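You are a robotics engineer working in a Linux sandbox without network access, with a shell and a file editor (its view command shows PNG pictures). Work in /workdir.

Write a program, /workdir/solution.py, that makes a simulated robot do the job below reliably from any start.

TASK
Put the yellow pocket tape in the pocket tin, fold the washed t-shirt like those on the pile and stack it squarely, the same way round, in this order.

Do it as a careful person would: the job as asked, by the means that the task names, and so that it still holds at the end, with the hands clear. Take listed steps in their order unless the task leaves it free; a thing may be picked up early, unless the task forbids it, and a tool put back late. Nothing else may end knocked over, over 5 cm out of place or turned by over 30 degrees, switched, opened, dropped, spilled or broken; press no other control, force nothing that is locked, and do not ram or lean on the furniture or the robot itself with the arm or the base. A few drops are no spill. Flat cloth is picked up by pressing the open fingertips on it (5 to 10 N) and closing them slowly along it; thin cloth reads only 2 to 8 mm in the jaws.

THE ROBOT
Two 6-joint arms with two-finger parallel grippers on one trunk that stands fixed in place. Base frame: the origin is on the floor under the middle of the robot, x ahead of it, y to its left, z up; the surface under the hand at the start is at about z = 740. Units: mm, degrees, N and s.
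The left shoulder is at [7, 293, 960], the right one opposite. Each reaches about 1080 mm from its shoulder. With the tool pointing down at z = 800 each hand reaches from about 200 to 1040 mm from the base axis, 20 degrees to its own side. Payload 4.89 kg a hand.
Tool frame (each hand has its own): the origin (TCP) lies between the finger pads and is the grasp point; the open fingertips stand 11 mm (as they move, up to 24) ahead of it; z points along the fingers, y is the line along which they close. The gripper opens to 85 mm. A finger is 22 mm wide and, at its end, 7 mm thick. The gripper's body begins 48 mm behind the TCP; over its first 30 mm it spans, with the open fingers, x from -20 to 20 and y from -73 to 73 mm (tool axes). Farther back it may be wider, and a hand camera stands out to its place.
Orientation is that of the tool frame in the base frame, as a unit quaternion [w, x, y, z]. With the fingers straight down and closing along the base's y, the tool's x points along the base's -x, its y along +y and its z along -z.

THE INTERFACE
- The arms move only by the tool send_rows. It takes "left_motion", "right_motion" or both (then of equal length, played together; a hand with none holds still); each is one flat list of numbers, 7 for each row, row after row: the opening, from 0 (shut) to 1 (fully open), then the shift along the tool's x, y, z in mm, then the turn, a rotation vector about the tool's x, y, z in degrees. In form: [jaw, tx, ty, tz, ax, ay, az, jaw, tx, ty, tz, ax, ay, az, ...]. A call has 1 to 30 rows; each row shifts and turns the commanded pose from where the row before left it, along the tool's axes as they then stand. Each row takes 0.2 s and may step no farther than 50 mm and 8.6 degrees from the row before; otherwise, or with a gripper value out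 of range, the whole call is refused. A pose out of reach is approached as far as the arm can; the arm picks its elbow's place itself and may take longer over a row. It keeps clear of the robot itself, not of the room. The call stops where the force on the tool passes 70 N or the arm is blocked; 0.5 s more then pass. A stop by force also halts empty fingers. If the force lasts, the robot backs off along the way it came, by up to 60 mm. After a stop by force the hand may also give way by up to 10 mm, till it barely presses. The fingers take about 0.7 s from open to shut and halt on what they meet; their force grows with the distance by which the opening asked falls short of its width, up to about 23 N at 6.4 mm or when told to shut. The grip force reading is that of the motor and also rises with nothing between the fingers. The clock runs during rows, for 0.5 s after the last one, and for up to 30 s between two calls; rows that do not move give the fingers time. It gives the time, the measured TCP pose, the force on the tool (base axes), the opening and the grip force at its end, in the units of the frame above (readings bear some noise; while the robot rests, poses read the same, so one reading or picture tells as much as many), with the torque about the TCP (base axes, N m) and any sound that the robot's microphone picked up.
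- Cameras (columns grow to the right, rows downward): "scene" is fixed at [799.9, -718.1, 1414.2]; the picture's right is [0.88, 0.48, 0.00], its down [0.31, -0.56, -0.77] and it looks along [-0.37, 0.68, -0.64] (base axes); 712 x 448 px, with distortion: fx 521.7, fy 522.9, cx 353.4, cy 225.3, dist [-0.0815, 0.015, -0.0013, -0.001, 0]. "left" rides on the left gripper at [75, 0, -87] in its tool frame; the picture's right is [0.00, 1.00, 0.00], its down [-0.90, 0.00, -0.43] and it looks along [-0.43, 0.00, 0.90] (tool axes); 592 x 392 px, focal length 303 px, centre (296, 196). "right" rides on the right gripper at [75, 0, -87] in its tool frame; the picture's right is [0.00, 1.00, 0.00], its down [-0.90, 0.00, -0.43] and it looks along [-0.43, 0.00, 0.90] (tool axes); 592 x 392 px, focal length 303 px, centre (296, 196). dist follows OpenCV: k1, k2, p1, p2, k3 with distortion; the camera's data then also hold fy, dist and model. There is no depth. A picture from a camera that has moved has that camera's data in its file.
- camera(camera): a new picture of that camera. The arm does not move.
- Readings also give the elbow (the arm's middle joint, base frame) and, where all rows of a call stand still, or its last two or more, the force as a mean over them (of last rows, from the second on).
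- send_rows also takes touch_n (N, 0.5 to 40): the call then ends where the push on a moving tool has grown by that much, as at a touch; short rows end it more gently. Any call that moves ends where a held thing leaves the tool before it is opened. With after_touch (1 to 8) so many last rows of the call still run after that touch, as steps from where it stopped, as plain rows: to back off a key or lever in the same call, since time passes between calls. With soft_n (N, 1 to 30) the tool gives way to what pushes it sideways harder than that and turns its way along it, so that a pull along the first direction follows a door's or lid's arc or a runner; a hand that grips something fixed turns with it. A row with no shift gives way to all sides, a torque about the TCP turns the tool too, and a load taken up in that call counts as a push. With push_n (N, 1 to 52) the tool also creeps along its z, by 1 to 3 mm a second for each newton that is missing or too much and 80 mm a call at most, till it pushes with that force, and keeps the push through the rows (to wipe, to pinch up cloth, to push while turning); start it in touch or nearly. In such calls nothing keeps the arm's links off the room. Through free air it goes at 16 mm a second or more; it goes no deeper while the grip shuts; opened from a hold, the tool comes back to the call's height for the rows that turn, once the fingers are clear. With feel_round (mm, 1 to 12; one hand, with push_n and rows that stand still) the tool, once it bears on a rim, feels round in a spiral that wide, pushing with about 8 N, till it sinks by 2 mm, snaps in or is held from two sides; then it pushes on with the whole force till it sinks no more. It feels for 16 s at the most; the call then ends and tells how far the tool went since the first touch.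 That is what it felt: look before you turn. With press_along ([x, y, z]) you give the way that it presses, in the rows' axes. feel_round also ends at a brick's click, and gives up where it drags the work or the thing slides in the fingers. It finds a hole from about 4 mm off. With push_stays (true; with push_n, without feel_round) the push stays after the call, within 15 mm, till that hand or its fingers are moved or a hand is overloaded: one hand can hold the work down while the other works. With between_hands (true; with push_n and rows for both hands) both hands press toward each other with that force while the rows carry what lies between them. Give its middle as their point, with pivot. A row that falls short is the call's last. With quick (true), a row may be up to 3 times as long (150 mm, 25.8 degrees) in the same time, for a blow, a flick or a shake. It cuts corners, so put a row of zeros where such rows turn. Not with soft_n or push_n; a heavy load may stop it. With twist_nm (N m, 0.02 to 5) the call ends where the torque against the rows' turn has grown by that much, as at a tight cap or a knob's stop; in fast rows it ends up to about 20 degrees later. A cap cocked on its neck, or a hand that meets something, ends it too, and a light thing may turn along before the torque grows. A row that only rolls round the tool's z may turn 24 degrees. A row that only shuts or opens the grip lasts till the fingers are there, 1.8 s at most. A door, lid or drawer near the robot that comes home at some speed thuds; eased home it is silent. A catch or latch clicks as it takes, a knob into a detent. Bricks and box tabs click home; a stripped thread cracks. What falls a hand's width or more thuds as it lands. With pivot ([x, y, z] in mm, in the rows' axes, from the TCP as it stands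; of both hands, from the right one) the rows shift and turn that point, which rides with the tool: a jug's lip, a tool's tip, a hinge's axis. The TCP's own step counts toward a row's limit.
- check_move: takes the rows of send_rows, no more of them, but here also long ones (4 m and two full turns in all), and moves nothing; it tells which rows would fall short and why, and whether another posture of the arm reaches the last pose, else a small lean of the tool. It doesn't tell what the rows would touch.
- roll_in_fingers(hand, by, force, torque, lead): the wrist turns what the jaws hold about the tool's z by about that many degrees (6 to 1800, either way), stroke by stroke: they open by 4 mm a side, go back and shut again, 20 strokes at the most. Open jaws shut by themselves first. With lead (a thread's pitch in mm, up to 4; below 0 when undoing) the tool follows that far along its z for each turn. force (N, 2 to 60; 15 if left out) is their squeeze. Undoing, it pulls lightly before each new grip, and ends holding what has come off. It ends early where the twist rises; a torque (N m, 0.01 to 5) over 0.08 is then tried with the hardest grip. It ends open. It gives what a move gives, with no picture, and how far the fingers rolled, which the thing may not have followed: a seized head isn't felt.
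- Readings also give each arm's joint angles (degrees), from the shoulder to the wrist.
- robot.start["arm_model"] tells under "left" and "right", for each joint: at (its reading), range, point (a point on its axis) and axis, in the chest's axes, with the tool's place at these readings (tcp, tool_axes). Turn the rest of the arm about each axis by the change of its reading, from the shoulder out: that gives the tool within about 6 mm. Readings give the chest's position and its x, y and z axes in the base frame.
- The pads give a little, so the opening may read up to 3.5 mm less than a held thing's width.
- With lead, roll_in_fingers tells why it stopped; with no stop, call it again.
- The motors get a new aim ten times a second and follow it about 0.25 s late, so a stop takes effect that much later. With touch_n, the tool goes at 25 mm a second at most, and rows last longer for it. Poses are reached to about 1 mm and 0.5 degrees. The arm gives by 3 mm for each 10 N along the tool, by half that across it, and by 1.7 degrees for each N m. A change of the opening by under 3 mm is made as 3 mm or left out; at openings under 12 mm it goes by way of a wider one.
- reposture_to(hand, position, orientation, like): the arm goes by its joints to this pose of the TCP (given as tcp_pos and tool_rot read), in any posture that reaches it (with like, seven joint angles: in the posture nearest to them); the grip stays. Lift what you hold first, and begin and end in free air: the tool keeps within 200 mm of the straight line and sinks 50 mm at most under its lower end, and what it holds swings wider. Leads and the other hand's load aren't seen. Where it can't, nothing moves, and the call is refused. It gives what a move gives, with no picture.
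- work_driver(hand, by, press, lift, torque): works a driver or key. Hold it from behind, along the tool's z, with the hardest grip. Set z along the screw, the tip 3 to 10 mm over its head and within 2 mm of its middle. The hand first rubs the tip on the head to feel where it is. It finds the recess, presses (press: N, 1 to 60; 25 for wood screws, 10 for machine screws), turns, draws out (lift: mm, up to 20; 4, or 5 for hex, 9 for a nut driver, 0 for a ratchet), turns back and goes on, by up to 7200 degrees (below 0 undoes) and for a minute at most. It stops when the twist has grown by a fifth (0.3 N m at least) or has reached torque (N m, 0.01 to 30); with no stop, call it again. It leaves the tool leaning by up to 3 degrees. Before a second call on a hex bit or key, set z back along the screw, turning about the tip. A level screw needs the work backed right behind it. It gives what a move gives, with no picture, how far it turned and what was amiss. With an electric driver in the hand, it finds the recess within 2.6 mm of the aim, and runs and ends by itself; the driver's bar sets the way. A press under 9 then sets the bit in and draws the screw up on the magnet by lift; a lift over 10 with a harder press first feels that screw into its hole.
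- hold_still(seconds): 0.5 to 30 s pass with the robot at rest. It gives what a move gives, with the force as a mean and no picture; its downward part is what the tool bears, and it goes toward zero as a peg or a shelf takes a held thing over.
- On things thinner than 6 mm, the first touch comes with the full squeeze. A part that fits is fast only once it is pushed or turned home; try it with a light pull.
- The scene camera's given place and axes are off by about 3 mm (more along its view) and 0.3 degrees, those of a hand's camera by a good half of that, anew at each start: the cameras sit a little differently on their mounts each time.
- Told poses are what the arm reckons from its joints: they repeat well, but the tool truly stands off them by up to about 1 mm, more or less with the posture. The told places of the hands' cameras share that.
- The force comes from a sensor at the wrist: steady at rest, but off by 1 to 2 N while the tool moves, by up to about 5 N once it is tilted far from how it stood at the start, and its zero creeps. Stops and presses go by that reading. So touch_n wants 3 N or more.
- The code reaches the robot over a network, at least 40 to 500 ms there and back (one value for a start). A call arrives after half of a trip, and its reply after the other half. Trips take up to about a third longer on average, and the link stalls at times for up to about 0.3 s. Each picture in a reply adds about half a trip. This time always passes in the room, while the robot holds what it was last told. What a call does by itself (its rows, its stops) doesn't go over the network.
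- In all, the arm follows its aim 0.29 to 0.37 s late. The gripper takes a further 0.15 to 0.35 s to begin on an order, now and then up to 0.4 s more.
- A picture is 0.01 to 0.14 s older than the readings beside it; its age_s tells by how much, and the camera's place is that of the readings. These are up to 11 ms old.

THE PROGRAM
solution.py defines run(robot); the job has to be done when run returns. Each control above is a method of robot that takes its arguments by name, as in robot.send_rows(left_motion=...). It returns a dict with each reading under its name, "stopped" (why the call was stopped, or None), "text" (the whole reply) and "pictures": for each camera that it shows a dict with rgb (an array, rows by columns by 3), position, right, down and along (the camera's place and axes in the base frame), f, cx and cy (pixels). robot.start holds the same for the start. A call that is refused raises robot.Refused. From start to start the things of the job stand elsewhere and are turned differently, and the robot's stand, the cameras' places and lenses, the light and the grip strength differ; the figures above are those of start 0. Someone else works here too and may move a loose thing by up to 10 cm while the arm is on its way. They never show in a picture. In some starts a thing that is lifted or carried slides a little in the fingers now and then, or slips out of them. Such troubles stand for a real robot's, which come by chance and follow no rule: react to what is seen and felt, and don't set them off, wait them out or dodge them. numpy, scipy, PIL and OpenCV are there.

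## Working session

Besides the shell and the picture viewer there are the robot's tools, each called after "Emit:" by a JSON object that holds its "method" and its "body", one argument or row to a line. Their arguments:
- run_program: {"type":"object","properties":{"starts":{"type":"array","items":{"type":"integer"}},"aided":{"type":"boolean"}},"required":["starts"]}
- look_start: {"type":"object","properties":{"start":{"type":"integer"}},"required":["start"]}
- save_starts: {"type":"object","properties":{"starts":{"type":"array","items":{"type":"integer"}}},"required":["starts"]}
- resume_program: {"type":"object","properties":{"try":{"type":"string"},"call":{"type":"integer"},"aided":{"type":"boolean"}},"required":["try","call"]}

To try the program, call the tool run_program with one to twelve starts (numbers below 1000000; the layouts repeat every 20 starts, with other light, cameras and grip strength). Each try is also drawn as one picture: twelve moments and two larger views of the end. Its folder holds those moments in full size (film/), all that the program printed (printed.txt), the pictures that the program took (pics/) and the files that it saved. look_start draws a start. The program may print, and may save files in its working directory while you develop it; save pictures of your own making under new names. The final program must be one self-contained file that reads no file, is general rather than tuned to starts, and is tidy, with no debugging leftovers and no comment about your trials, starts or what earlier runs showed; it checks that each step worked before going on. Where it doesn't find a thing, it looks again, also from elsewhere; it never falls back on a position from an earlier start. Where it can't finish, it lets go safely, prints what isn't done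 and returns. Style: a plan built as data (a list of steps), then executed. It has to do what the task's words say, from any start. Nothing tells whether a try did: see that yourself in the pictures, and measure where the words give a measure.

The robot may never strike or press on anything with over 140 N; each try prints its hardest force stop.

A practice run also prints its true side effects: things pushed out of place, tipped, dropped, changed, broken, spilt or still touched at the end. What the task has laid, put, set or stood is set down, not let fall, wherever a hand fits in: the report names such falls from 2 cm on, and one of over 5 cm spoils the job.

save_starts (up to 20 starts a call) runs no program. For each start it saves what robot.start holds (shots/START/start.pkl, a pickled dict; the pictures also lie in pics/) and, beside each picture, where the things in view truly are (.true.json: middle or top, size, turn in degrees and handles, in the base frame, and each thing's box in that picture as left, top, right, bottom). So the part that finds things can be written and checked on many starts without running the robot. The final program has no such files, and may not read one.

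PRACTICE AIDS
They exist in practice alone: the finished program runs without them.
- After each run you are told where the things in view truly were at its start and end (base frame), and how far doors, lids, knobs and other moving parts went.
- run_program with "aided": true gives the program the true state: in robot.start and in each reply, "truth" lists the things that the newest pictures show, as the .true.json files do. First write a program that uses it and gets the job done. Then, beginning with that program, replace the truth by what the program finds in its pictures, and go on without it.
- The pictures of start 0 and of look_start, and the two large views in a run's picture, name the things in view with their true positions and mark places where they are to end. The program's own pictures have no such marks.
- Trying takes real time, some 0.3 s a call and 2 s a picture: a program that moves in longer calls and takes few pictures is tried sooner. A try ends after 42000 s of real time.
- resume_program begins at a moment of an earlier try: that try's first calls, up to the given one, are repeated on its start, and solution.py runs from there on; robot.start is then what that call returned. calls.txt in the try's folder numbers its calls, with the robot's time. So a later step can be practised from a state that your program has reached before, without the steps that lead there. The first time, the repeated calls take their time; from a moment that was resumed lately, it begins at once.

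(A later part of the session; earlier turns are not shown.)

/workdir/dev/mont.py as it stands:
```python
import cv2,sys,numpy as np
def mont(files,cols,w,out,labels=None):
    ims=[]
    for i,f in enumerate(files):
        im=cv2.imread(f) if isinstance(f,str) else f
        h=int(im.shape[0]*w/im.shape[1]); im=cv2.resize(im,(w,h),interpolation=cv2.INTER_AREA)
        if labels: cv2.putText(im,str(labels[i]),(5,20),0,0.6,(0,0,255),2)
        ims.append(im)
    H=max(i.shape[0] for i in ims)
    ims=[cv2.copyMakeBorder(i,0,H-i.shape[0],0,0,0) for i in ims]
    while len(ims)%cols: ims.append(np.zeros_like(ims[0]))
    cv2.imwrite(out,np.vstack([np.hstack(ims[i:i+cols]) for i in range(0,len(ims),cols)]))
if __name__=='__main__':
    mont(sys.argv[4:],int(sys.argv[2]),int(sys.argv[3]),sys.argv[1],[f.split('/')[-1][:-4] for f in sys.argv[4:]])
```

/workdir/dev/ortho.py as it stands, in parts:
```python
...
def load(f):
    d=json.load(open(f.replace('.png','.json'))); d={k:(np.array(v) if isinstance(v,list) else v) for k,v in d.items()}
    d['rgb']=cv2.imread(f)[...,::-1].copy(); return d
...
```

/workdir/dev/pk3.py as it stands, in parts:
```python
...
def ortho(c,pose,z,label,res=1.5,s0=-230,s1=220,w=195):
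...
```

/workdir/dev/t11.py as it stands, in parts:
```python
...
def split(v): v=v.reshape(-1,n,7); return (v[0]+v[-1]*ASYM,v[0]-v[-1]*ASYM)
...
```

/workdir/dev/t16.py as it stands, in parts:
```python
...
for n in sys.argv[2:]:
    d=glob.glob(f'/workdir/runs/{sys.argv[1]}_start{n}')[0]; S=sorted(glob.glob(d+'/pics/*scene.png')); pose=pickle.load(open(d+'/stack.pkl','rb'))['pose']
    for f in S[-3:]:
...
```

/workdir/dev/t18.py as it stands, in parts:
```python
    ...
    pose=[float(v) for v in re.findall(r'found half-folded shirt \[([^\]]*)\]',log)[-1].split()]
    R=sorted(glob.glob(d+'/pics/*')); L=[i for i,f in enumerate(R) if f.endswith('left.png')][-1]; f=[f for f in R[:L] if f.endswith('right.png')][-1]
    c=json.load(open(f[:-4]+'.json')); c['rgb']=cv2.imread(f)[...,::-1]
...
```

View /workdir/dev/a.png

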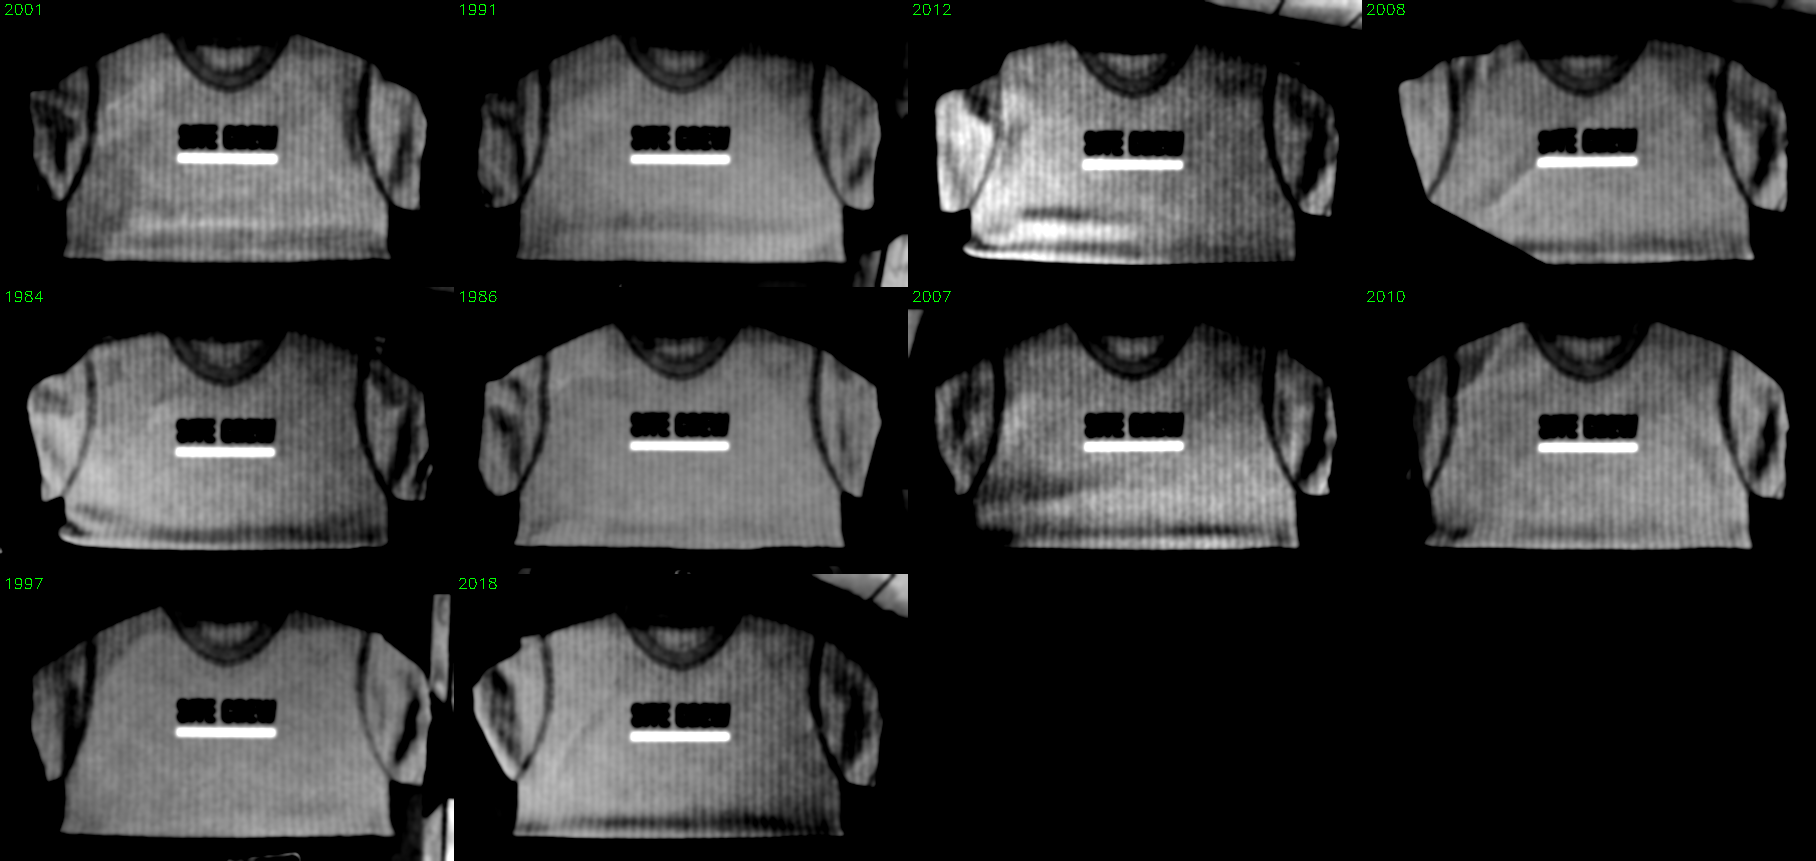

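```bash
cd /workdir/runs; for d in 018_start* 019_start*; do echo $d $(grep -h "HALF" $d/log.txt | cut -c1-90); grep -h -A1 "HALF" $d/log.txt | tail -n 1 | cut -c1-200; done | head -60; grep -h "cloth" 019_start1002/log.txt | cut -c1-200;  grep -h "fold<" 019_start1002/log.txt | cut -c1-200
```

```text
018_start1
018_start14 HALF planned [ 371.8 -344. 16. ] seen [ 363.4 -367.9 18.3]
   cloth  top 770.0 hem gap 474 [[914, 55, 743], [1051, -399, 742], [951, -443, 741], [834, 69, 741], [1015, -158, 742]] open 0.53
018_start16 HALF planned [520.6 476.8 -72. ] seen [517.1 490.8 -72. ]
   cloth  top 763.0 hem gap 458 [[940, -34, 742], [500, -160, 742], [447, -97, 741], [919, 51, 741], [728, -162, 742]] open 0.54
018_start2 HALF planned [637.8 462.1 -88. ] seen [635.3 475.9 -87.8]
   cloth  top 771.0 hem gap 481 [[898, -92, 748], [424, -175, 742], [402, -71, 741], [909, -51, 741], [665, -208, 742]] open 0.52
018_start4
018_start6
019_start1002 HALF planned [625.8 462.1 -88. ] seen [620.8 475.6 -87.5]
   cloth  top 770.0 hem gap 466 [[889, -107, 742], [425, -145, 742], [395, -68, 741], [900, -62, 741], [650, -208, 742]] open 0.53
019_start1022 HALF planned [ 333.8 -304. 16. ] seen [ 311.8 -297.2 14.3]
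   cloth  top 768.0 hem gap 452 [[873, 99, 742], [935, -349, 741], [916, -409, 741], [776, 105, 741], [978, -122, 742]] open 0.53
019_start1042 HALF planned [625.8 462.1 -88. ] seen [626.6 478.1 -88. ]
   cloth  top 770.0 hem gap 437 [[883, -107, 742], [446, -111, 744], [397, -64, 741], [908, -79, 741], [648, -207, 742]] open 0.52
019_start1062 HALF planned [637.8 462.1 -88. ] seen [636.1 475. -87.4]
   cloth  top 769.0 hem gap 471 [[888, -90, 747], [424, -173, 742], [405, -70, 741], [916, -75, 741], [664, -209, 742]] open 0.52
019_start1082 HALF planned [625.8 462.1 -88. ] seen [630.6 477.6 -87.9]
   cloth  top 769.0 hem gap 474 [[891, -110, 742], [419, -150, 741], [388, -64, 741], [899, -77, 741], [650, -207, 742]] open 0.53
019_start1102 HALF planned [625.8 462.1 -88. ] seen [629.3 481.4 -88.1]
   cloth  top 767.0 hem gap 492 [[901, -121, 742], [409, -137, 742], [390, -69, 741], [873, -70, 746], [653, -208, 742]] open 0.53
019_start1122 HALF planned [ 333.8 -284. 16. ] seen [ 320. -288. 15.8]
   cloth  top 770.0 hem gap 419 [[858, 97, 742], [950, -312, 741], [912, -386, 741], [770, 113, 741], [981, -101, 742]] open 0.53
019_start1142 HALF planned [618.8 462.1 -88. ] seen [622.4 481.4 -88.5]
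   cloth  top 774.0 hem gap 441 [[885, -127, 742], [444, -119, 742], [379, -61, 741], [887, -57, 741], [640, -209, 742]] open 0.53
019_start1162 HALF planned [ 333.8 -284. 16. ] seen [ 317.5 -283.4 15.3]
   cloth  top 766.0 hem gap 469 [[874, 125, 742], [984, -331, 753], [912, -394, 741], [773, 115, 741], [980, -102, 742]] open 0.53
019_start1182 HALF planned [630.8 462.1 -88. ] seen [633.2 478.7 -88.4]
   cloth  top 767.0 hem gap 461 [[895, -113, 742], [436, -151, 742], [396, -70, 741], [903, -67, 741], [651, -209, 742]] open 0.53
019_start1202 HALF planned [ 333.8 -284. 16. ] seen [ 325.8 -295.9 16.6]
   cloth  top 770.0 hem gap 481 [[874, 119, 742], [1013, -341, 742], [914, -384, 741], [769, 122, 741], [980, -99, 742]] open 0.54
019_start1222 HALF planned [ 326.8 -284. 16. ] seen [ 318.5 -299.9 17.1]
   cloth  top 765.0 hem gap 487 [[852, 120, 742], [1003, -343, 742], [907, -384, 741], [788, 124, 741], [970, -98, 742]] open 0.53
   cloth  top 747.0 hem gap 498 [[288, 9, 742], [288, -489, 742], [838, -602, 741], [837, 122, 741], [969, -240, 742]] open 1.0
   cloth  top 1158.0 hem gap 464 [[570, -2, 829], [576, -466, 824], [596, -503, 902], [618, 17, 903], [624, -241, 804]] open 0.09
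   cloth  top 1139.0 hem gap 466 [[888, -167, 814], [423, -199, 803], [393, -215, 881], [907, -211, 887], [653, -240, 785]] open 0.1
   cloth  top 770.0 hem gap 466 [[889, -107, 742], [425, -145, 742], [395, -68, 741], [900, -62, 741], [650, -208, 742]] open 0.53
   cloth  top 770.0 hem gap 466 [[889, -107, 742], [425, -145, 742], [395, -68, 741], [900, -62, 741], [650, -208, 742]] open 0.53
   cloth  top 1271.0 hem gap 275 [[710, -151, 1158], [702, -151, 883], [668, -76, 772], [712, -87, 1054], [689, -205, 1132]] open 0.07
   cloth  top 1334.0 hem gap 274 [[628, -280, 1221], [627, -290, 947], [546, -329, 838], [565, -278, 1116], [682, -298, 1195]] open 0.07
   cloth  top 1043.0 hem gap 152 [[641, -504, 931], [627, -427, 801], [543, -353, 801], [577, -502, 828], [692, -532, 906]] open 0.16
   cloth  top 863.0 hem gap 62 [[639, -364, 800], [629, -425, 800], [543, -353, 800], [575, -460, 814], [684, -395, 800]] open 0.26
   cloth final top 861.0 hem gap 62 [[639, -364, 800], [629, -425, 800], [543, -353, 800], [575, -460, 814], [684, -397, 800]] open 0.28
   cloth final top 849.0 hem gap 62 [[639, -364, 800], [629, -425, 800], [543, -353, 800], [575, -460, 815], [684, -398, 800]] open 0.28
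 59.0 ( 210) _follow<travel<pinch<fold<fold_sides     | [ 617  -26  770 -270    0    3] F[0 0 0] w41.9 | [ 618 -456  770   90    0   -1] F[0 0 0] w42.2 
 60.4 ( 222) _follow<pinch<fold<fold_sides            | [617 -26 746  90   0   3] F[0 0 1] w41.9 | [ 617 -456  745   90    0   -1] F[ 1 -1  0] w42.2 
 64.8 ( 508) grip<pinch<fold<fold_sides               | [618 -26 744  90   1   3] F[1 0 6] w3.5 | [ 618 -456  742   90    0   -1] F[1 0 7] w3.8 
 68.7 ( 779) _follow<fold<fold_sides                  | [ 618  -25 1141   90   13   15] F[ 1 -1  0] w3.5 | [ 618 -456 1142   90    3   -1] F[ 0  0 -1] w3.8 
 73.0 ( 989) _follow<fold<fold_sides                  | [ 865 -225 1119    2   37  -34] F[-1 -2 -1] w3.5 | [ 434 -241 1121    2   -1   -7] F[1 0 0] w3.8 
 80.9 (1388) _follow<fold<fold_sides                  | [853 132 752   2   3 -10] F[ 0 -2  3] w3.5 | [424 120 753   2   0 -10] F[ 1 -1  0] w3.8 
 82.3 (1460) grip<release<fold<fold_sides             | [853 133 751   2   3 -10] F[0 0 0] w34.6 | [424 120 753   2   0 -10] F[1 0 0] w33.9 
 83.8 (1473) _follow<withdraw<release<fold<fold_sides | [851 139 811   2   4 -10] F[ 0 -1  0] w34.6 | [424 126 813   2   0 -10] F[ 1  0 -1] w33.9 
133.2 (1722) _follow<travel<pinch<fold<onto           | [773 117 771 -88   0   0] F[0 0 1] w59.5 | [ 785 -150  773  -87    0   -1] F[0 0 0] w59.2 
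134.6 (1772) _follow<pinch<fold<onto                  | [774 117 748 -88   0   0] F[0 0 1] w59.5 | [ 786 -150  747  -88    0   -1] F[0 0 0] w59.2 
143.9 (2530) grip<pinch<fold<onto                     | [775 116 746 -88   0   0] F[1 0 7] w8.3 | [ 786 -150  744  -88    1   -1] F[-1  0  8] w8.0 
148.0 (2775) _follow<fold<onto                        | [ 673  114 1243  -87    1    0] F[0 0 0] w7.7 | [ 687 -155 1244  -87    3  -10] F[ 0  0 -1] w7.7 
153.1 (3074) _follow<fold<onto                        | [ 367 -318 1308    3   10  -25] F[ 0 -1  0] w5.1 | [ 634 -303 1309    3    9   -2] F[-1  0 -1] w7.7 
160.6 (3525) _follow<fold<onto                        | [ 376 -531 1020    3   11  -33] F[ 0 -2 -1] w5.1 | [ 645 -518 1020    3    4   -5] F[-1  0  0] w7.7 
164.9 (3848) _follow<fold<onto                        | [ 366 -297  818    3    0    0] F[ 1 -2  1] w4.8 | [ 633 -284  818    3    1    0] F[ 0 -1  0] w7.7 
166.3 (3983) grip<release<fold<onto                   | [ 366 -297  818    3    0    0] F[0 0 0] w33.9 | [ 633 -284  818    3    1    0] F[ 0  0 -1] w34.6 
167.8 (4133) _follow<withdraw<release<fold<onto       | [ 366 -297  878    3    0    0] F[0 0 0] w33.9 | [ 632 -283  879    3    1    0] F[0 0 0] w34.6 
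```

```bash
cd /workdir/dev; ls ../runs/019_start1002/pics | grep png | tr '\n' ' '; cat > t19.py <<'E'
import sys,glob,pickle,json,re,numpy as np,cv2
from mont import mont
from pk3 import ortho
cells=[]
for d in sorted(glob.glob('/workdir/runs/019_start*')):
    log=open(d+'/log.txt').read(); n=d[-4:]
    pose=[float(v) for v in re.findall(r'HALF planned \[[^\]]*\] seen \[([^\]]*)\]',log)[-1].split()]
    R=sorted(glob.glob(d+'/pics/*png')); L=[i for i,f in enumerate(R) if f.endswith('scene.png')][3]; f=[f for f in R[L:] if f.endswith('right.png')][0]
    c=json.load(open(f[:-4]+'.json')); c['rgb']=cv2.imread(f)[...,::-1]
    im=ortho(c,pose,748,'',res=1.5,s0=300,s1=730,w=340); g=cv2.GaussianBlur(np.float32(im[...,1:]).mean(2),(0,0),2.0); m=np.median(g[120:250,100:350])
    im=cv2.cvtColor(np.uint8(np.clip(128+(g/m-1)*900,0,255)),cv2.COLOR_GRAY2BGR); cv2.putText(im,n+' '+'ruck ruck SMOOTH ruck ? ruck SMOOTH ruck ruck SMOOTH SMOOTH SMOOTH'.split()[len(cells)],(3,14),0,.5,(0,255,0))
    cells.append(im)
mont(cells,4,cells[0].shape[1],'a.png')
E
python t19.py
```

```text
000_left.png 000_right.png 000_scene.png 002_left.png 003_right.png 006_left.png 007_right.png 010_left.png 012_left.png 025_left.png 027_left.png 035_scene.png 037_scene.png 041_scene.png 046_right.png 048_right.png 051_right.png 062_right.png 070_scene.png 072_scene.png 075_scene.png 077_scene.png 083_right.png 085_right.png 091_right.png 094_right.png 
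```

View /workdir/dev/a.png

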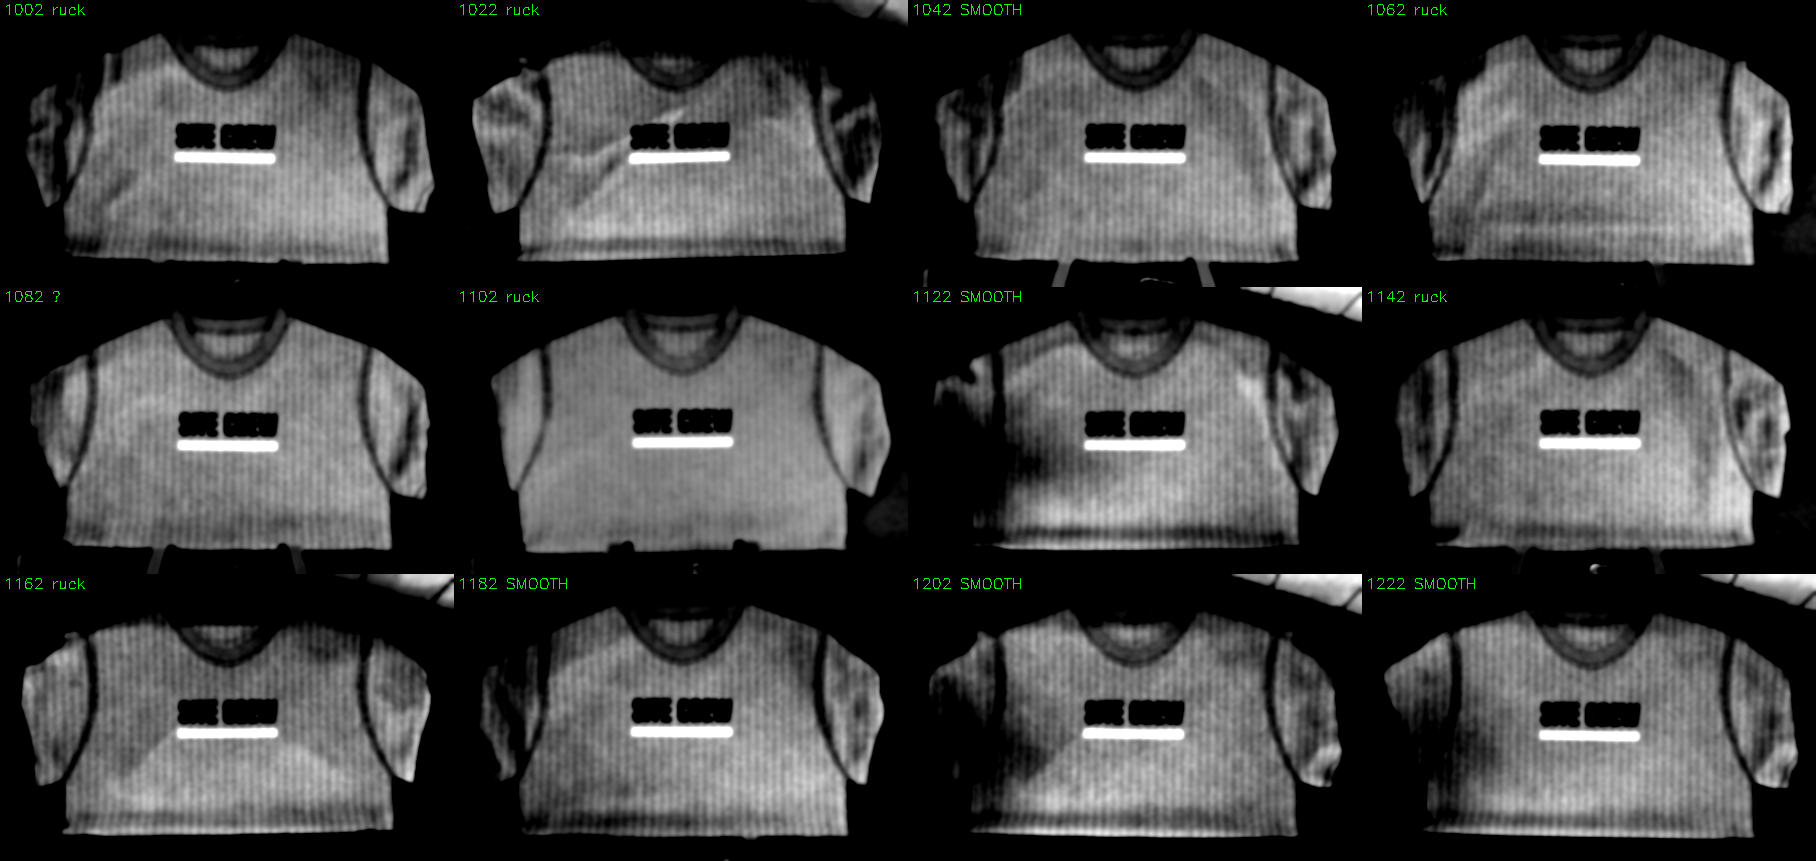

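```bash
cd /workdir/dev; ls; wc -l src/*; cat build.sh; cat src/a_head.py src/c_arm.py
```

```text
a.png
bound.pkl
bound2.pkl
bound3.pkl
build.sh
e1.py
e2.py
e3.py
e4.py
e5.py
e6.py
e7.py
fit0.pkl
fit1.pkl
gen.py
gen2.py
geo.py
kin.py
layouts.py
lib.py
log.py
m_left.png
m_right.png
m_scene.png
meas.py
mk.sh
mock.py
mock6.py
mont.py
o0.txt
o1.txt
opt.py
optC.py
ortho.py
p0.pkl
p1.pkl
pk.py
pk2.py
pk3.py
plan.py
q0.pkl
q1.pkl
show.py
src
src_018
src_020
src_J
st013.py
t.py
t10.py
t11.py
t12.py
t13.py
t14.py
t15.py
t16.py
t17.py
t18.py
t19.py
t2.py
t3.py
t4.py
t5.py
t6.py
t7.py
t8.py
t9.py
test_plan.py
test_planC.py
test_vis.py
views.py
x1.py
x2.py
x3.py
x4.py
x5.py
x6.py
x7.py
x8.py
   96 src/a_head.py
  164 src/b_vision.py
  117 src/c_arm.py
  179 src/d_plan.py
  150 src/e_hands.py
  229 src/f_job.py
  935 total
#!/bin/bash
cd /workdir/dev; cat src/[a-z]_*.py "$@" > /workdir/solution.py
"""Put the pocket tape in the tin, then fold the t-shirt and stack it on the pile.

The shirt lies face up, so every fold goes under: both hands pinch the fold line,
lift until the cloth hangs and lay it down again.  The first hold folds it across,
on the table; the second makes both side folds, straight onto the pile.  That takes
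both hands, so a pile beyond the left hand's reach is slid nearer and later back.

Units are mm and degrees in the base frame.  A thing's pose is (x, y, heading); a
hand's pose is (x, y, z of the shut fingertips, yaw, lean toward x, lean toward y).
"""
import functools
import itertools
from collections import namedtuple

import cv2
import numpy as np
from scipy.optimize import least_squares
from scipy.spatial import ConvexHull
from scipy.spatial.transform import Rotation

BOTH = LEFT, RIGHT = 0, 1
NAMES = ('left', 'right')
TABLE = 740.0                       # height of the work top
CRUISE = TABLE + 150                # fingertips clear everything on it
STROKE = 85.0                       # of the jaws
TIP = 24.0                          # shut fingertips ahead of the TCP
UP = np.array([0.0, 0.0, 1.0])


class Trouble(Exception):
    """A step did not work out."""


# ---------------------------------------------------------------- plane geometry

def unit(angle):
    angle = np.radians(angle)
    return np.stack([np.cos(angle), np.sin(angle)], -1)


def wrap(angle, period=360):
    return (angle + period / 2) % period - period / 2


def placed(pose, points):
    """Points (along, to the left) of a thing's own frame, in the base frame."""
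    pose, points = np.asarray(pose, float)[..., None, :], np.asarray(points, float)
    return (pose[..., :2] + points[..., :1] * unit(pose[..., 2])
            + points[..., 1:2] * unit(pose[..., 2] + 90))


def shifted(pose, along, left):
    return np.r_[placed(pose, [(along, left)])[0], pose[2]]


def above(poses, height):
    return poses + height * np.eye(6)[2]


def relative(pose, point):
    offset = np.asarray(point)[:2] - pose[:2]
    return np.array([offset @ unit(pose[2]), offset @ unit(pose[2] + 90)])


def mirrored(half):
    """A clockwise outline from its left half."""
    return np.array(half + [(s, -t) for s, t in half[::-1] if t], float)


def rectangle(back, front, right, left):
    return np.array([(back, left), (front, left), (front, right), (back, right)], float)


def separation(first, second):
    """Room between clockwise convex polygons; negative where they overlap."""
    rooms = []
    for own, other in ((first, second), (second, first)):
        edges = np.roll(own, -1, -2) - own
        normals = edges[..., ::-1] * [-1, 1] / np.linalg.norm(edges, axis=-1, keepdims=True)
        depth = other @ normals.swapaxes(-1, -2) - (own * normals).sum(-1)[..., None, :]
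        rooms.append(depth.min(-2).max(-1))
    return np.maximum(*rooms)


def between(keys, at):
    """Rows of keys, interpolated at fractional row numbers."""
    keys = np.asarray(keys, float)
    index = np.minimum(np.asarray(at).astype(int), len(keys) - 2)
    part = (at - index).reshape((-1,) + (1,) * (keys.ndim - 1))
    return keys[index] * (1 - part) + keys[index + 1] * part


def finer(keys, parts):
    return between(keys, np.linspace(0, len(keys) - 1, parts * (len(keys) - 1) + 1))


# ---------------------------------------------------------------- the arms

SHOULDERS = np.array([(60, 420, 960), (60, -420, 960)], float)
UPPER_ARM, FOREARM, WRIST_ASIDE, WRIST_BACK, HAND = 425, 392, 134, 100, 242
LINK_RADII = np.array([85, 82, 47, 84, 50, 68, 38, 39, 39, 35, 22, 21.0])
SLAB = np.array([160, 555, 797])              # the arms' mounting: its front, sides and top
FINGERS_DOWN = Rotation.from_quat([0, 1, 0, 0])
CAMERA = np.array([75, 0, -87 - TIP])         # from the fingertips, tool axes
PARKED = np.array([(450, 330, 1000, 0, 0, 0), (450, -680, 1000, 0, 0, 0)], float)


def leaning(lean):
    return Rotation.from_rotvec(np.stack([lean[..., 1], -lean[..., 0], 0 * lean[..., 0]], -1), degrees=True)


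def tool_frame(pose):
    """TCP and orientation of hand poses."""
    turn = leaning(pose[..., 4:]) * Rotation.from_rotvec(pose[..., 3:4] * UP, degrees=True) * FINGERS_DOWN
    return pose[..., :3] - turn.apply(TIP * UP), turn


def hand_pose(tcp, turn, near_yaw):
    along = turn.apply(UP)
    aside = np.linalg.norm(along[:2])
    lean = along[:2] * np.degrees(np.arctan2(aside, -along[2])) / max(aside, 1e-9)
    ahead = (leaning(lean).inv() * turn).apply([-1, 0, 0])
    yaw = near_yaw + wrap(np.degrees(np.arctan2(ahead[1], ahead[0])) - near_yaw)
    return np.r_[tcp + TIP * along, yaw, lean]


def bearing(hand, point):
    offset = point[..., :2] - SHOULDERS[hand, :2]
    return np.degrees(np.arctan2(offset[..., 1], offset[..., 0]))


def posture(hand, poses):
    """The links as segments, the reach to spare and the last joint's angle for hand poses."""
    tcp, turn = tool_frame(poses)
    mirror = np.array([1, 1 if hand == RIGHT else -1, 1])
    tcp = (tcp - SHOULDERS[hand]) * mirror
    x, y, z = (turn.apply(axis) * mirror for axis in np.eye(3))
    wrist = tcp - HAND * z
    radius = np.hypot(wrist[:, 0], wrist[:, 1])
    swing = np.degrees(np.arctan2(wrist[:, 1], wrist[:, 0]) - np.arcsin(np.minimum(1, WRIST_ASIDE / radius)))
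    out = np.c_[unit(swing), 0 * swing]
    side = np.cross(UP, out)
    last = np.cross(z, side)
    last /= np.linalg.norm(last, axis=1, keepdims=True)
    end = wrist - WRIST_BACK * last
    span = np.hypot((end * out).sum(1), end[:, 2])
    bend = np.clip((UPPER_ARM ** 2 + span ** 2 - FOREARM ** 2) / (2 * UPPER_ARM * span), -1, 1)
    rise = (np.arctan2(end[:, 2], (end * out).sum(1)) + np.arccos(bend))[:, None]
    elbow = UPPER_ARM * (np.cos(rise) * out + np.sin(rise) * UP)
    knuckle = end - WRIST_ASIDE * side
    links = [(0 * out - 100 * UP, 0 * out + 20 * UP), (135 * side, 0.11 * elbow + 140 * side),
             (138 * side, elbow + 138 * side), (0.93 * elbow + 162 * side, elbow + 24 * side),
             (elbow - 7 * side, knuckle - 7 * side), (0.11 * elbow + 0.89 * knuckle, knuckle),
             (knuckle - 25 * side, end), (end - 22 * last, wrist), (wrist - 31 * z, tcp - 87 * z),
             (tcp - 55 * z - 47 * y, tcp - 55 * z + 47 * y), (tcp - 60 * z, tcp),
             (tcp - 100 * z - 41 * x, tcp - 100 * z + 74 * x)]
    twist = np.degrees(np.arctan2((np.cross(x, last) * z).sum(1), -(last * x).sum(1)))
    upright = swing - mirror[1] * poses[:, 3]
    spare = np.min([UPPER_ARM + FOREARM - span, span - 150, radius - 170], 0)
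    return ((np.array(links) * mirror + SHOULDERS[hand]).transpose(2, 0, 1, 3), spare,
            upright + wrap(twist - upright))


def link_gap(first, second):
    """The least room between the outer links of one arm and the inner links of another."""
    dot = functools.partial(np.einsum, '...k,...k')
    one, two = np.diff(first, axis=2), np.diff(second, axis=2).swapaxes(1, 2)
    offset = first[:, :, None, 0] - second[:, None, :, 0]
    both, on_one, on_two = dot(one, two), dot(one, offset), dot(two, offset)
    long_one, long_two = dot(one, one), dot(two, two)
    s = np.clip((both * on_two - on_one * long_two) / (long_one * long_two - both ** 2 + 1), 0, 1)
    t = np.clip((both * s + on_two) / long_two, 0, 1)
    s = np.clip((both * t - on_one) / long_one, 0, 1)
    offset += s[..., None] * one - t[..., None] * two
    radii = LINK_RADII[-first.shape[1]:, None] + LINK_RADII[:second.shape[1]]
    return (np.sqrt(dot(offset, offset)) - radii).min((1, 2))


def box_gap(links, pose, extent):
    """The least room between the outer links of an arm and a box that stands on the floor."""
    points = links[:, :, None, 0] + np.linspace(0, 1, 5)[:, None] * np.diff(links, axis=2)
    points[..., :2] = (points[..., :2] - pose[:2]) @ unit(pose[2] + np.array([0, 90])).T
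    outside = np.linalg.norm(np.maximum(0, np.abs(points) - extent), axis=-1)
    return (outside.min(2) - LINK_RADII[-links.shape[1]:]).min(1)


def margins(path, far_edge, pile=None):
    """Room (mm) at poses of both hands: between the arms, then for each in reach, at the wrist's
    end, to the wall, to its own shoulder, to the slab and to the pile."""
    arms = [posture(hand, path[:, hand]) for hand in BOTH]
    rooms = [link_gap(arms[LEFT][0], arms[RIGHT][0]) - 12]
    for links, spare, twist in arms:
        rooms += [spare, 3 * (172 - np.abs(twist)),
                  far_edge + 90 - (links[..., 0] + LINK_RADII[:, None]).max((1, 2)),
                  link_gap(links[:, 7:], links[:, :3]) - 12, box_gap(links[:, 9:], np.zeros(3), SLAB) + 5]
        if pile is not None:
            rooms.append(box_gap(links[:, 9:], pile, np.r_[PILE_HALF, PILE_TOP]) + 15)
    return np.stack(rooms, 1)


def view_pose(hand, target, height, yaw):
    """A reachable pose that shows the target clear of the fingers, from as near above as can be."""
    inward = -unit(bearing(hand, target))
    yaw = bearing(hand, target) + wrap(yaw - bearing(hand, target), 180)
    for back in range(0, 700, 20):
        lean = -inward * np.degrees(np.arctan2(back, height)) - 12 * unit(yaw)
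        pose = np.r_[target[:2] + back * inward, TABLE + height, yaw, lean]
        pose[:3] -= tool_frame(pose)[1].apply(CAMERA)
        if posture(hand, pose[None])[1][0] > 20:
            return pose
    raise Trouble('there is no place to look from')
```

```bash
cd /workdir/dev; cat src/d_plan.py src/e_hands.py
```

```text
# ---------------------------------------------------------------- planning the folds

# A fold gives stations for the line from the left hand's pinch to the right one's, first in the
# frame of what is picked up and then in that of where it is laid.  A station is the line's middle
# (along, to the left, height), its turn, its rise and the fingers' roll across it.  A move is the
# station that it ends at, its step per row, and the seconds that the cloth then hangs at rest.
# The jaws begin a pinch at `opening`; they read `thickness` at least if it caught every layer.
Fold = namedtuple('Fold', 'thing span floor lift lay moves opening thickness')
CROSS_FOLD = Fold(thing=SHIRT, span=430, floor=TABLE,
                  lift=[(CREASE, 0, 2, -90, 0, 0), (CREASE, 0, 400, -90, 0, 0)],
                  lay=[(705, 0, 372, -90, 0, 10), (373, 0, 35, -90, 0, 10), (353, 0, 12, -90, 0, 10)],
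                  moves=[(1, 35, 0), (2, 35, 1.5), (4, 25, 0)], opening=0.5, thickness=1.5)
# The hands go out to the right and come back, which makes the right fold.  Where they turn, the
# crease's end is held lower and nearer the collar: slack, it kinks cleanly instead of rucking.
SIDE_FOLDS = Fold(thing=FOLDED, span=260, floor=PILE_TOP,
                  lift=[(498, 132, 4, 0, 0, 0), (498, 32, 503, 0, 0, 0)],
                  lay=[(-15, 80, 503, 0, 0, 0), (0, -145, 260, 0, 12, 0), (0, -90, 222, 0, 12, 0),
                       (-15, 40, 34, 0, 0, 0), (-15, 109, 18, 0, 0, 0)],
                  moves=[(1, 40, 0), (2, 35, 1.5), (6, 47, 0)], opening=0.7, thickness=5.3)
LEG = 4                             # poses of a path from one station to the next
BRUSH = 15                          # by so much the cloth's edge may meet the tin or the pile
FOLDED_BODY = rectangle(CREASE, 660, -BODY_HALF, BODY_HALF)
FOLDED_AREA = mirrored([(CREASE - 5, 255), (405, 305), (590, 310), (660, 245), (705, 78)])


def stations(pose, table, floor):
    """A fold's stations in the base frame, for one pose or many."""
    table = np.array(table, float)
    rows = np.broadcast_to(table, np.shape(pose)[:-1] + table.shape).copy()
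    rows[..., :2] = placed(pose, table)
    rows[..., 2] += floor
    rows[..., 3] += np.asarray(pose)[..., 2:]
    return rows


def fingertips(rows, span):
    half = np.concatenate([unit(rows[..., 3]) * span, rows[..., 4:5]], -1) / 2
    return np.stack([rows[..., :3] - half, rows[..., :3] + half], -2)


def lean_limit(z):
    return np.clip(28 + (z - TABLE) / 11, 28, 60)


def rough_room(rows, span, far_edge):
    """Room over a set of stations: in reach with the hands leaning out, to the slab and to the wall."""
    tips = fingertips(rows, span)
    offset = tips - SHOULDERS
    distance = np.linalg.norm(offset[..., :2], axis=-1)
    z = tips[..., 2]
    in_line = np.abs((offset[..., :2] * unit(rows[..., 3:4])).sum(-1)) / distance
    rise = np.radians(np.where(z < TABLE + 8, 22 * in_line, lean_limit(z) - 4)) - np.arctan2(HAND + TIP, WRIST_BACK)
    hand = np.hypot(HAND + TIP, WRIST_BACK)
    out = np.sqrt((UPPER_ARM + FOREARM) ** 2 - (offset[..., 2] - hand * np.sin(rise)) ** 2) + hand * np.cos(rise)
    return np.min([np.hypot(out, WRIST_ASIDE) - distance, distance - 280, tips[..., 0] - SLAB[0] - 40,
                   far_edge + 62 - tips[..., 0]], (0, -1, -2))


def plan_fold(fold, source, target, pile, far_edge):
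    """Paths of both hands that make a fold, the one with the most room first."""
    rows = np.vstack([stations(source, fold.lift, TABLE), stations(target, fold.lay, fold.floor)])
    dense = finer(rows, LEG)
    tips = fingertips(dense, fold.span)
    line = dense[:, 3, None, None]
    firm = np.where(rows[:, 2] < fold.floor + 60, 0.3, 0.04)[:, None, None, None] * [1, 1, 3]

    def paths(turns, flips):
        """Turns are pitch along the line, roll across it and skew, by station, variant and hand."""
        turns = turns.copy()
        turns[0, ..., 1] = 0                # both fingertips must meet the cloth together
        turns = finer(turns, LEG)
        lean = turns[..., :1] * unit(line) + turns[..., 1:2] * unit(line + 90)
        return np.concatenate([np.broadcast_to(tips[:, None], turns.shape),
                               (line + flips + turns[..., 2])[..., None], lean], -1)

    def costs(variants, flips):
        turns = variants.reshape(-1, len(rows), 2, 3).swapaxes(0, 1)
        poses = paths(turns, flips)
        poses = np.r_[above(poses[:1], 45), poses[::2]]
        room = margins(poses.reshape(-1, 2, 6), far_edge, pile).reshape(*poses.shape[:2], -1)
        steep = np.linalg.norm(poses[..., 4:], axis=-1) - lean_limit(poses[..., 2])
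        wanted = np.stack(np.broadcast_arrays(turns[0, ..., 0], rows[:, 5, None, None], 0), -1)
        terms = (np.maximum(0, 25 - room), 2 * np.maximum(0, steep), firm * (turns - wanted),
                 0.3 * turns[:1, ..., 0], 0.05 * np.diff(turns, axis=0))
        return np.hstack([term.swapaxes(0, 1).reshape(turns.shape[1], -1) for term in terms])

    def slopes(turns, flips):
        return (costs(turns + 0.01 * np.eye(len(turns)), flips) - costs(turns, flips)).T / 0.01

    choices = []
    for hand in BOTH:
        twists = {flip: np.abs(dense[:, 3] + flip - bearing(hand, tips[:, hand])).max() for flip in (0, 180, -180)}
        choices.append([flip for flip in twists if twists[flip] <= max(150, min(twists.values()) + 20)])
    fits = []
    for flips, pitch in itertools.product(itertools.product(*choices), (0, -22)):
        start = np.zeros((len(rows), 2, 3))
        start[:2, :, 0] = pitch, -pitch
        fit = least_squares(lambda turns, flips: costs(turns, flips)[0], start.ravel(), slopes,
                            args=(flips,), x_scale=10, ftol=0.01, max_nfev=30)
        fits.append((fit.cost, paths(fit.x.reshape(-1, 1, 2, 3), flips)[:, 0]))
    return [path for _, path in sorted(fits, key=lambda fit: fit[0])]


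def push_poses(pile, goal, lean):
    """The right hand's poses for a push through the pile's middle: ready, in touch, at the end, away."""
    endwise = np.abs(relative(pile, goal)).argmax() == 0
    pile, depth = pile + (0, 0, 90 * endwise), PILE_HALF[0 if endwise else 1]
    along, left = relative(pile, goal)
    inward = np.sign(left) * unit(pile[2] + 90)
    contact = shifted(pile, np.clip(-0.85 * depth * along / abs(left), -60, 60), 0)[:2] - (depth + 11) * inward
    spots = contact + np.outer([0, 0, 1, 1], goal[:2] - pile[:2]) - np.outer([24, 0, 0, 24], inward)
    return [np.r_[spot, TABLE - 6, pile[2] - 90, lean * inward] for spot in spots]


def swept_by(pile, goal):
    """The area that the pile passes over."""
    length, width = PILE_HALF
    corners = placed([pile, goal], rectangle(-length, length + 15, -width, width)).reshape(-1, 2)
    return corners[ConvexHull(corners).vertices[::-1]]


def shirt_places(tin, edges):
    """Where the shirt might lie between its folds, and the room that each place roughly leaves."""
    grid = np.stack(np.meshgrid(np.arange(edges.near + 150, edges.far - 130, 12), np.arange(-500, 500, 16),
                                np.arange(-112, 49, 8)), -1).reshape(-1, 3)
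    places = np.c_[placed(grid, [-FOLDED_BODY.mean(0)])[:, 0], grid[:, 2]]
    x, y = placed(places, FOLDED_BODY).T
    rooms = np.min([separation(placed(places, FOLDED_AREA), tin) + BRUSH,
                    x.min(0) - edges.near + 20, edges.far + 20 - x.max(0), edges.left + 20 - y.max(0),
                    rough_room(stations(places, CROSS_FOLD.lay, TABLE), CROSS_FOLD.span, edges.far),
                    rough_room(stations(places, SIDE_FOLDS.lift, TABLE), SIDE_FOLDS.span, edges.far)], 0)
    return places[rooms > 5], rooms[rooms > 5]


def pile_spots(pile, tin, edges):
    """Where the pile might be slid, the room that this roughly leaves, and what speaks against it."""
    for left, skew in [(0, 0), *itertools.product(range(40, 860, 20), range(-16, 28, 4))]:
        spot = shifted(pile, -left * np.tan(np.radians(skew)), left)
        room = rough_room(stations(spot, SIDE_FOLDS.lay, PILE_TOP), SIDE_FOLDS.span, edges.far)
        if left:
            swept = swept_by(pile, spot)
            room = min(room, swept[:, 0].min() - max(edges.near - 100, SLAB[0]), separation(swept, tin) - 40,
                       15 + posture(RIGHT, np.array(push_poses(pile, spot, 0)))[1].min())
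        if room > 5:
            yield spot, min(room, 45), 0.015 * left + 0.03 * skew ** 2


def plan_layout(shirt, tin, pile, edges):
    """Paths for the cross fold, where it lays the shirt, and where the pile stands for the side folds."""
    tin = placed(tin, TIN.outline)
    places, rooms = shirt_places(tin, edges)
    areas = placed(places, FOLDED_AREA)
    spots, scores = [], []
    for spot, room, drawback in pile_spots(pile, tin, edges):
        clear = separation(areas, swept_by(pile, spot)) + BRUSH
        spots.append(spot)
        scores.append(np.where(clear > 5, np.minimum(room, np.minimum(rooms, clear)), -np.inf)
                      + 0.04 * (np.minimum(rooms, 70) + np.minimum(clear, 70)) - drawback)
    spots, scores = np.array(spots), np.array(scores)
    best_room, best = 3, None
    for _ in range(20):
        if best_room > 18 or not np.isfinite(scores).any():
            break
        i, j = np.unravel_index(scores.argmax(), scores.shape)
        cross = plan_fold(CROSS_FOLD, shirt, places[j], pile, edges.far)
        sides = margins(plan_fold(SIDE_FOLDS, places[j], spots[i], spots[i], edges.far)[0], edges.far, spots[i])
        at_place = min(margins(cross[0], edges.far, pile).min(), sides[:LEG + 2].min())
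        at_spot = sides[LEG + 2:].min()
        if min(at_place, at_spot) > best_room:
            best_room, best = min(at_place, at_spot), (cross, places[j], spots[i])
        if at_place < at_spot:
            scores[:, np.abs(areas - areas[j]).max((1, 2)) < 50] = -np.inf
        else:
            scores[np.abs(spots - spots[i]).max(1) < 25] = -np.inf
    if best is None:
        raise Trouble('there is no room within reach of both hands to fold the shirt')
    return best


# ---------------------------------------------------------------- moving

def paced(keys, step, ramp):
    """Poses along the keys, a row apart, that start and end gently."""
    dense = finer(keys, 12)
    lengths = []
    for hand in BOTH:
        tcp, turn = tool_frame(dense[:, hand])
        lengths += [np.linalg.norm(np.diff(tcp, axis=0), axis=1) / step,
                    np.degrees((turn[:-1].inv() * turn[1:]).magnitude()) / 7.5]
    covered = np.r_[0, np.cumsum(np.max(lengths, 0) + 1e-6)]
    for count in itertools.count(1):
        speed = np.minimum(1, np.minimum(np.arange(1, count + 1), np.arange(count, 0, -1)) / ramp)
        if speed.sum() >= covered[-1]:
            at = np.interp(speed.cumsum() / speed.sum() * covered[-1], covered, np.arange(len(dense)))
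            return between(dense, at)


def raised(poses):
    """Both hands' poses at cruising height or above, drawn in where that is out of reach."""
    poses = poses.copy()
    for hand, pose in enumerate(poses):
        if pose[2] < CRUISE:
            pose[2] = CRUISE
            pose[:2] -= max(0, 8 - posture(hand, pose[None])[1][0]) * unit(bearing(hand, pose))
    return poses


def arguments(motions):
    return {NAMES[hand] + '_motion': np.round(rows, 3).ravel().tolist() for hand, rows in motions.items()}


class Hands:
    """Moves the arms through hand poses, and reads and looks with them."""

    def __init__(self, robot):
        self.robot = robot
        self.far_edge = 1000.0
        self.poses = np.zeros((2, 6))
        self.note(robot.start)
        self.jaws = [min(1.0, self.width(hand) / STROKE) for hand in BOTH]

    def note(self, readings):
        self.readings = readings
        self.poses = np.array([hand_pose(*self.frame(hand), self.poses[hand, 3]) for hand in BOTH])

    def frame(self, hand):
        rotation = Rotation.from_quat(np.roll(self.readings[NAMES[hand] + '_tool_rot'], -1))
        return np.array(self.readings[NAMES[hand] + '_tcp_pos'], float), rotation

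    def width(self, hand):
        return self.readings[NAMES[hand] + '_grip_width']

    def rows(self, path, hands):
        """The rows that take these hands from where they are along a path."""
        motions = {}
        for hand in hands:
            tcp, turn = tool_frame(np.vstack([self.poses[hand], path[:, hand]]))
            back = turn[:-1].inv()
            motions[hand] = np.c_[np.full(len(path), self.jaws[hand]), back.apply(np.diff(tcp, axis=0)),
                                  (back * turn[1:]).as_rotvec(degrees=True)]
        return motions

    def send(self, motions, **options):
        self.note(self.robot.send_rows(**arguments(motions), **options))
        return self.readings['stopped']

    def can_follow(self, path):
        return 'fall short' not in self.robot.check_move(**arguments(self.rows(path, BOTH)))['text']

    def grip(self, hands, openings, **options):
        """Take the jaws through these openings where they stand."""
        stopped = self.send({hand: [(opening, 0, 0, 0, 0, 0, 0) for opening in openings] for hand in hands},
                            **options)
        for hand in hands:
            self.jaws[hand] = openings[-1]
        if stopped:
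            raise Trouble(stopped)

    def follow(self, keys, step=45, ramp=2, hands=BOTH, **options):
        """Move through poses of both hands; tells whether a touch that was asked for ended it."""
        path = paced(np.array([self.poses, *keys]), step, ramp)
        for part in np.array_split(path, -(-len(path) // 30)):
            halfway = part[len(part) // 2, :, 3]
            stopped = self.send(self.rows(part, hands), **options)
            self.poses[:, 3] = halfway + wrap(self.poses[:, 3] - halfway)
            if stopped and 'touch_n' in options and 'as was asked' in stopped:
                return True
            if stopped:
                raise Trouble(stopped)
            if np.abs(self.poses - part[-1]).max() > 15:
                raise Trouble('an arm fell short of its aim')
        return False

    def move(self, hand, *poses, **options):
        """Move one hand straight through poses."""
        keys = np.tile(self.poses, (len(poses), 1, 1))
        keys[:, hand] = poses
        return self.follow(keys, hands=[hand], **options)

    def route(self, end, room):
        """Keys to poses of both hands, over the things and round each other."""
        stops = np.array([self.poses, raised(self.poses), PARKED, raised(end), end])
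        onward = [(0, 1), (1, 2, 3), (2, 3), (3, 4), (4,)]

        @functools.cache
        def way_on(at):
            """The cost and the keys of the best way on, with each hand at one of its stops."""
            ways = []
            for after in itertools.product(onward[at[LEFT]], onward[at[RIGHT]]):
                if after != at:
                    leg = np.array([stops[at, BOTH], stops[after, BOTH]])
                    tight = np.maximum(0, room - margins(finer(leg, 12), self.far_edge)[1:])
                    length = np.linalg.norm(leg[1] - leg[0], axis=1).max() + 5
                    cost, keys = way_on(after)
                    ways.append((cost + length * (1 + (tight ** 2).mean()), [leg[1], *keys]))
            return min(ways, key=lambda way: way[0], default=(0, []))
        return way_on((0, 0))[1]

    def travel(self, goals):
        """Bring hands to poses; a hand that would be in the way is parked."""
        end = np.array([goals.get(hand, self.poses[hand]) for hand in BOTH])
        if margins(end[None], self.far_edge)[0, 0] < 35:
            end = np.array([goals.get(hand, PARKED[hand]) for hand in BOTH])
        try:
            self.follow(self.route(end, 25))
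        except Trouble:
            self.follow(self.route(PARKED, 50))
            self.follow(self.route(end, 50))

    def rest(self, seconds):
        self.note(self.robot.hold_still(seconds=seconds))

    def picture(self, hand):
        return View(self.robot.camera(camera=NAMES[hand])['pictures'][NAMES[hand]])

    def look(self, targets, height, yaw=0):
        """Views of one point for each hand that is given one."""
        self.travel({hand: view_pose(hand, np.asarray(target, float), height, yaw)
                     for hand, target in targets.items()})
        return [self.picture(hand) for hand in targets]

    def withdraw(self):
        """Draw low hands back along their fingers, then up a little."""
        back = self.poses.copy()
        low = back[:, 2:3] < CRUISE
        back[:, :3] -= low * tool_frame(back)[1].apply(35 * UP)
        self.follow([back, above(back, 25 * low)], step=30)
```

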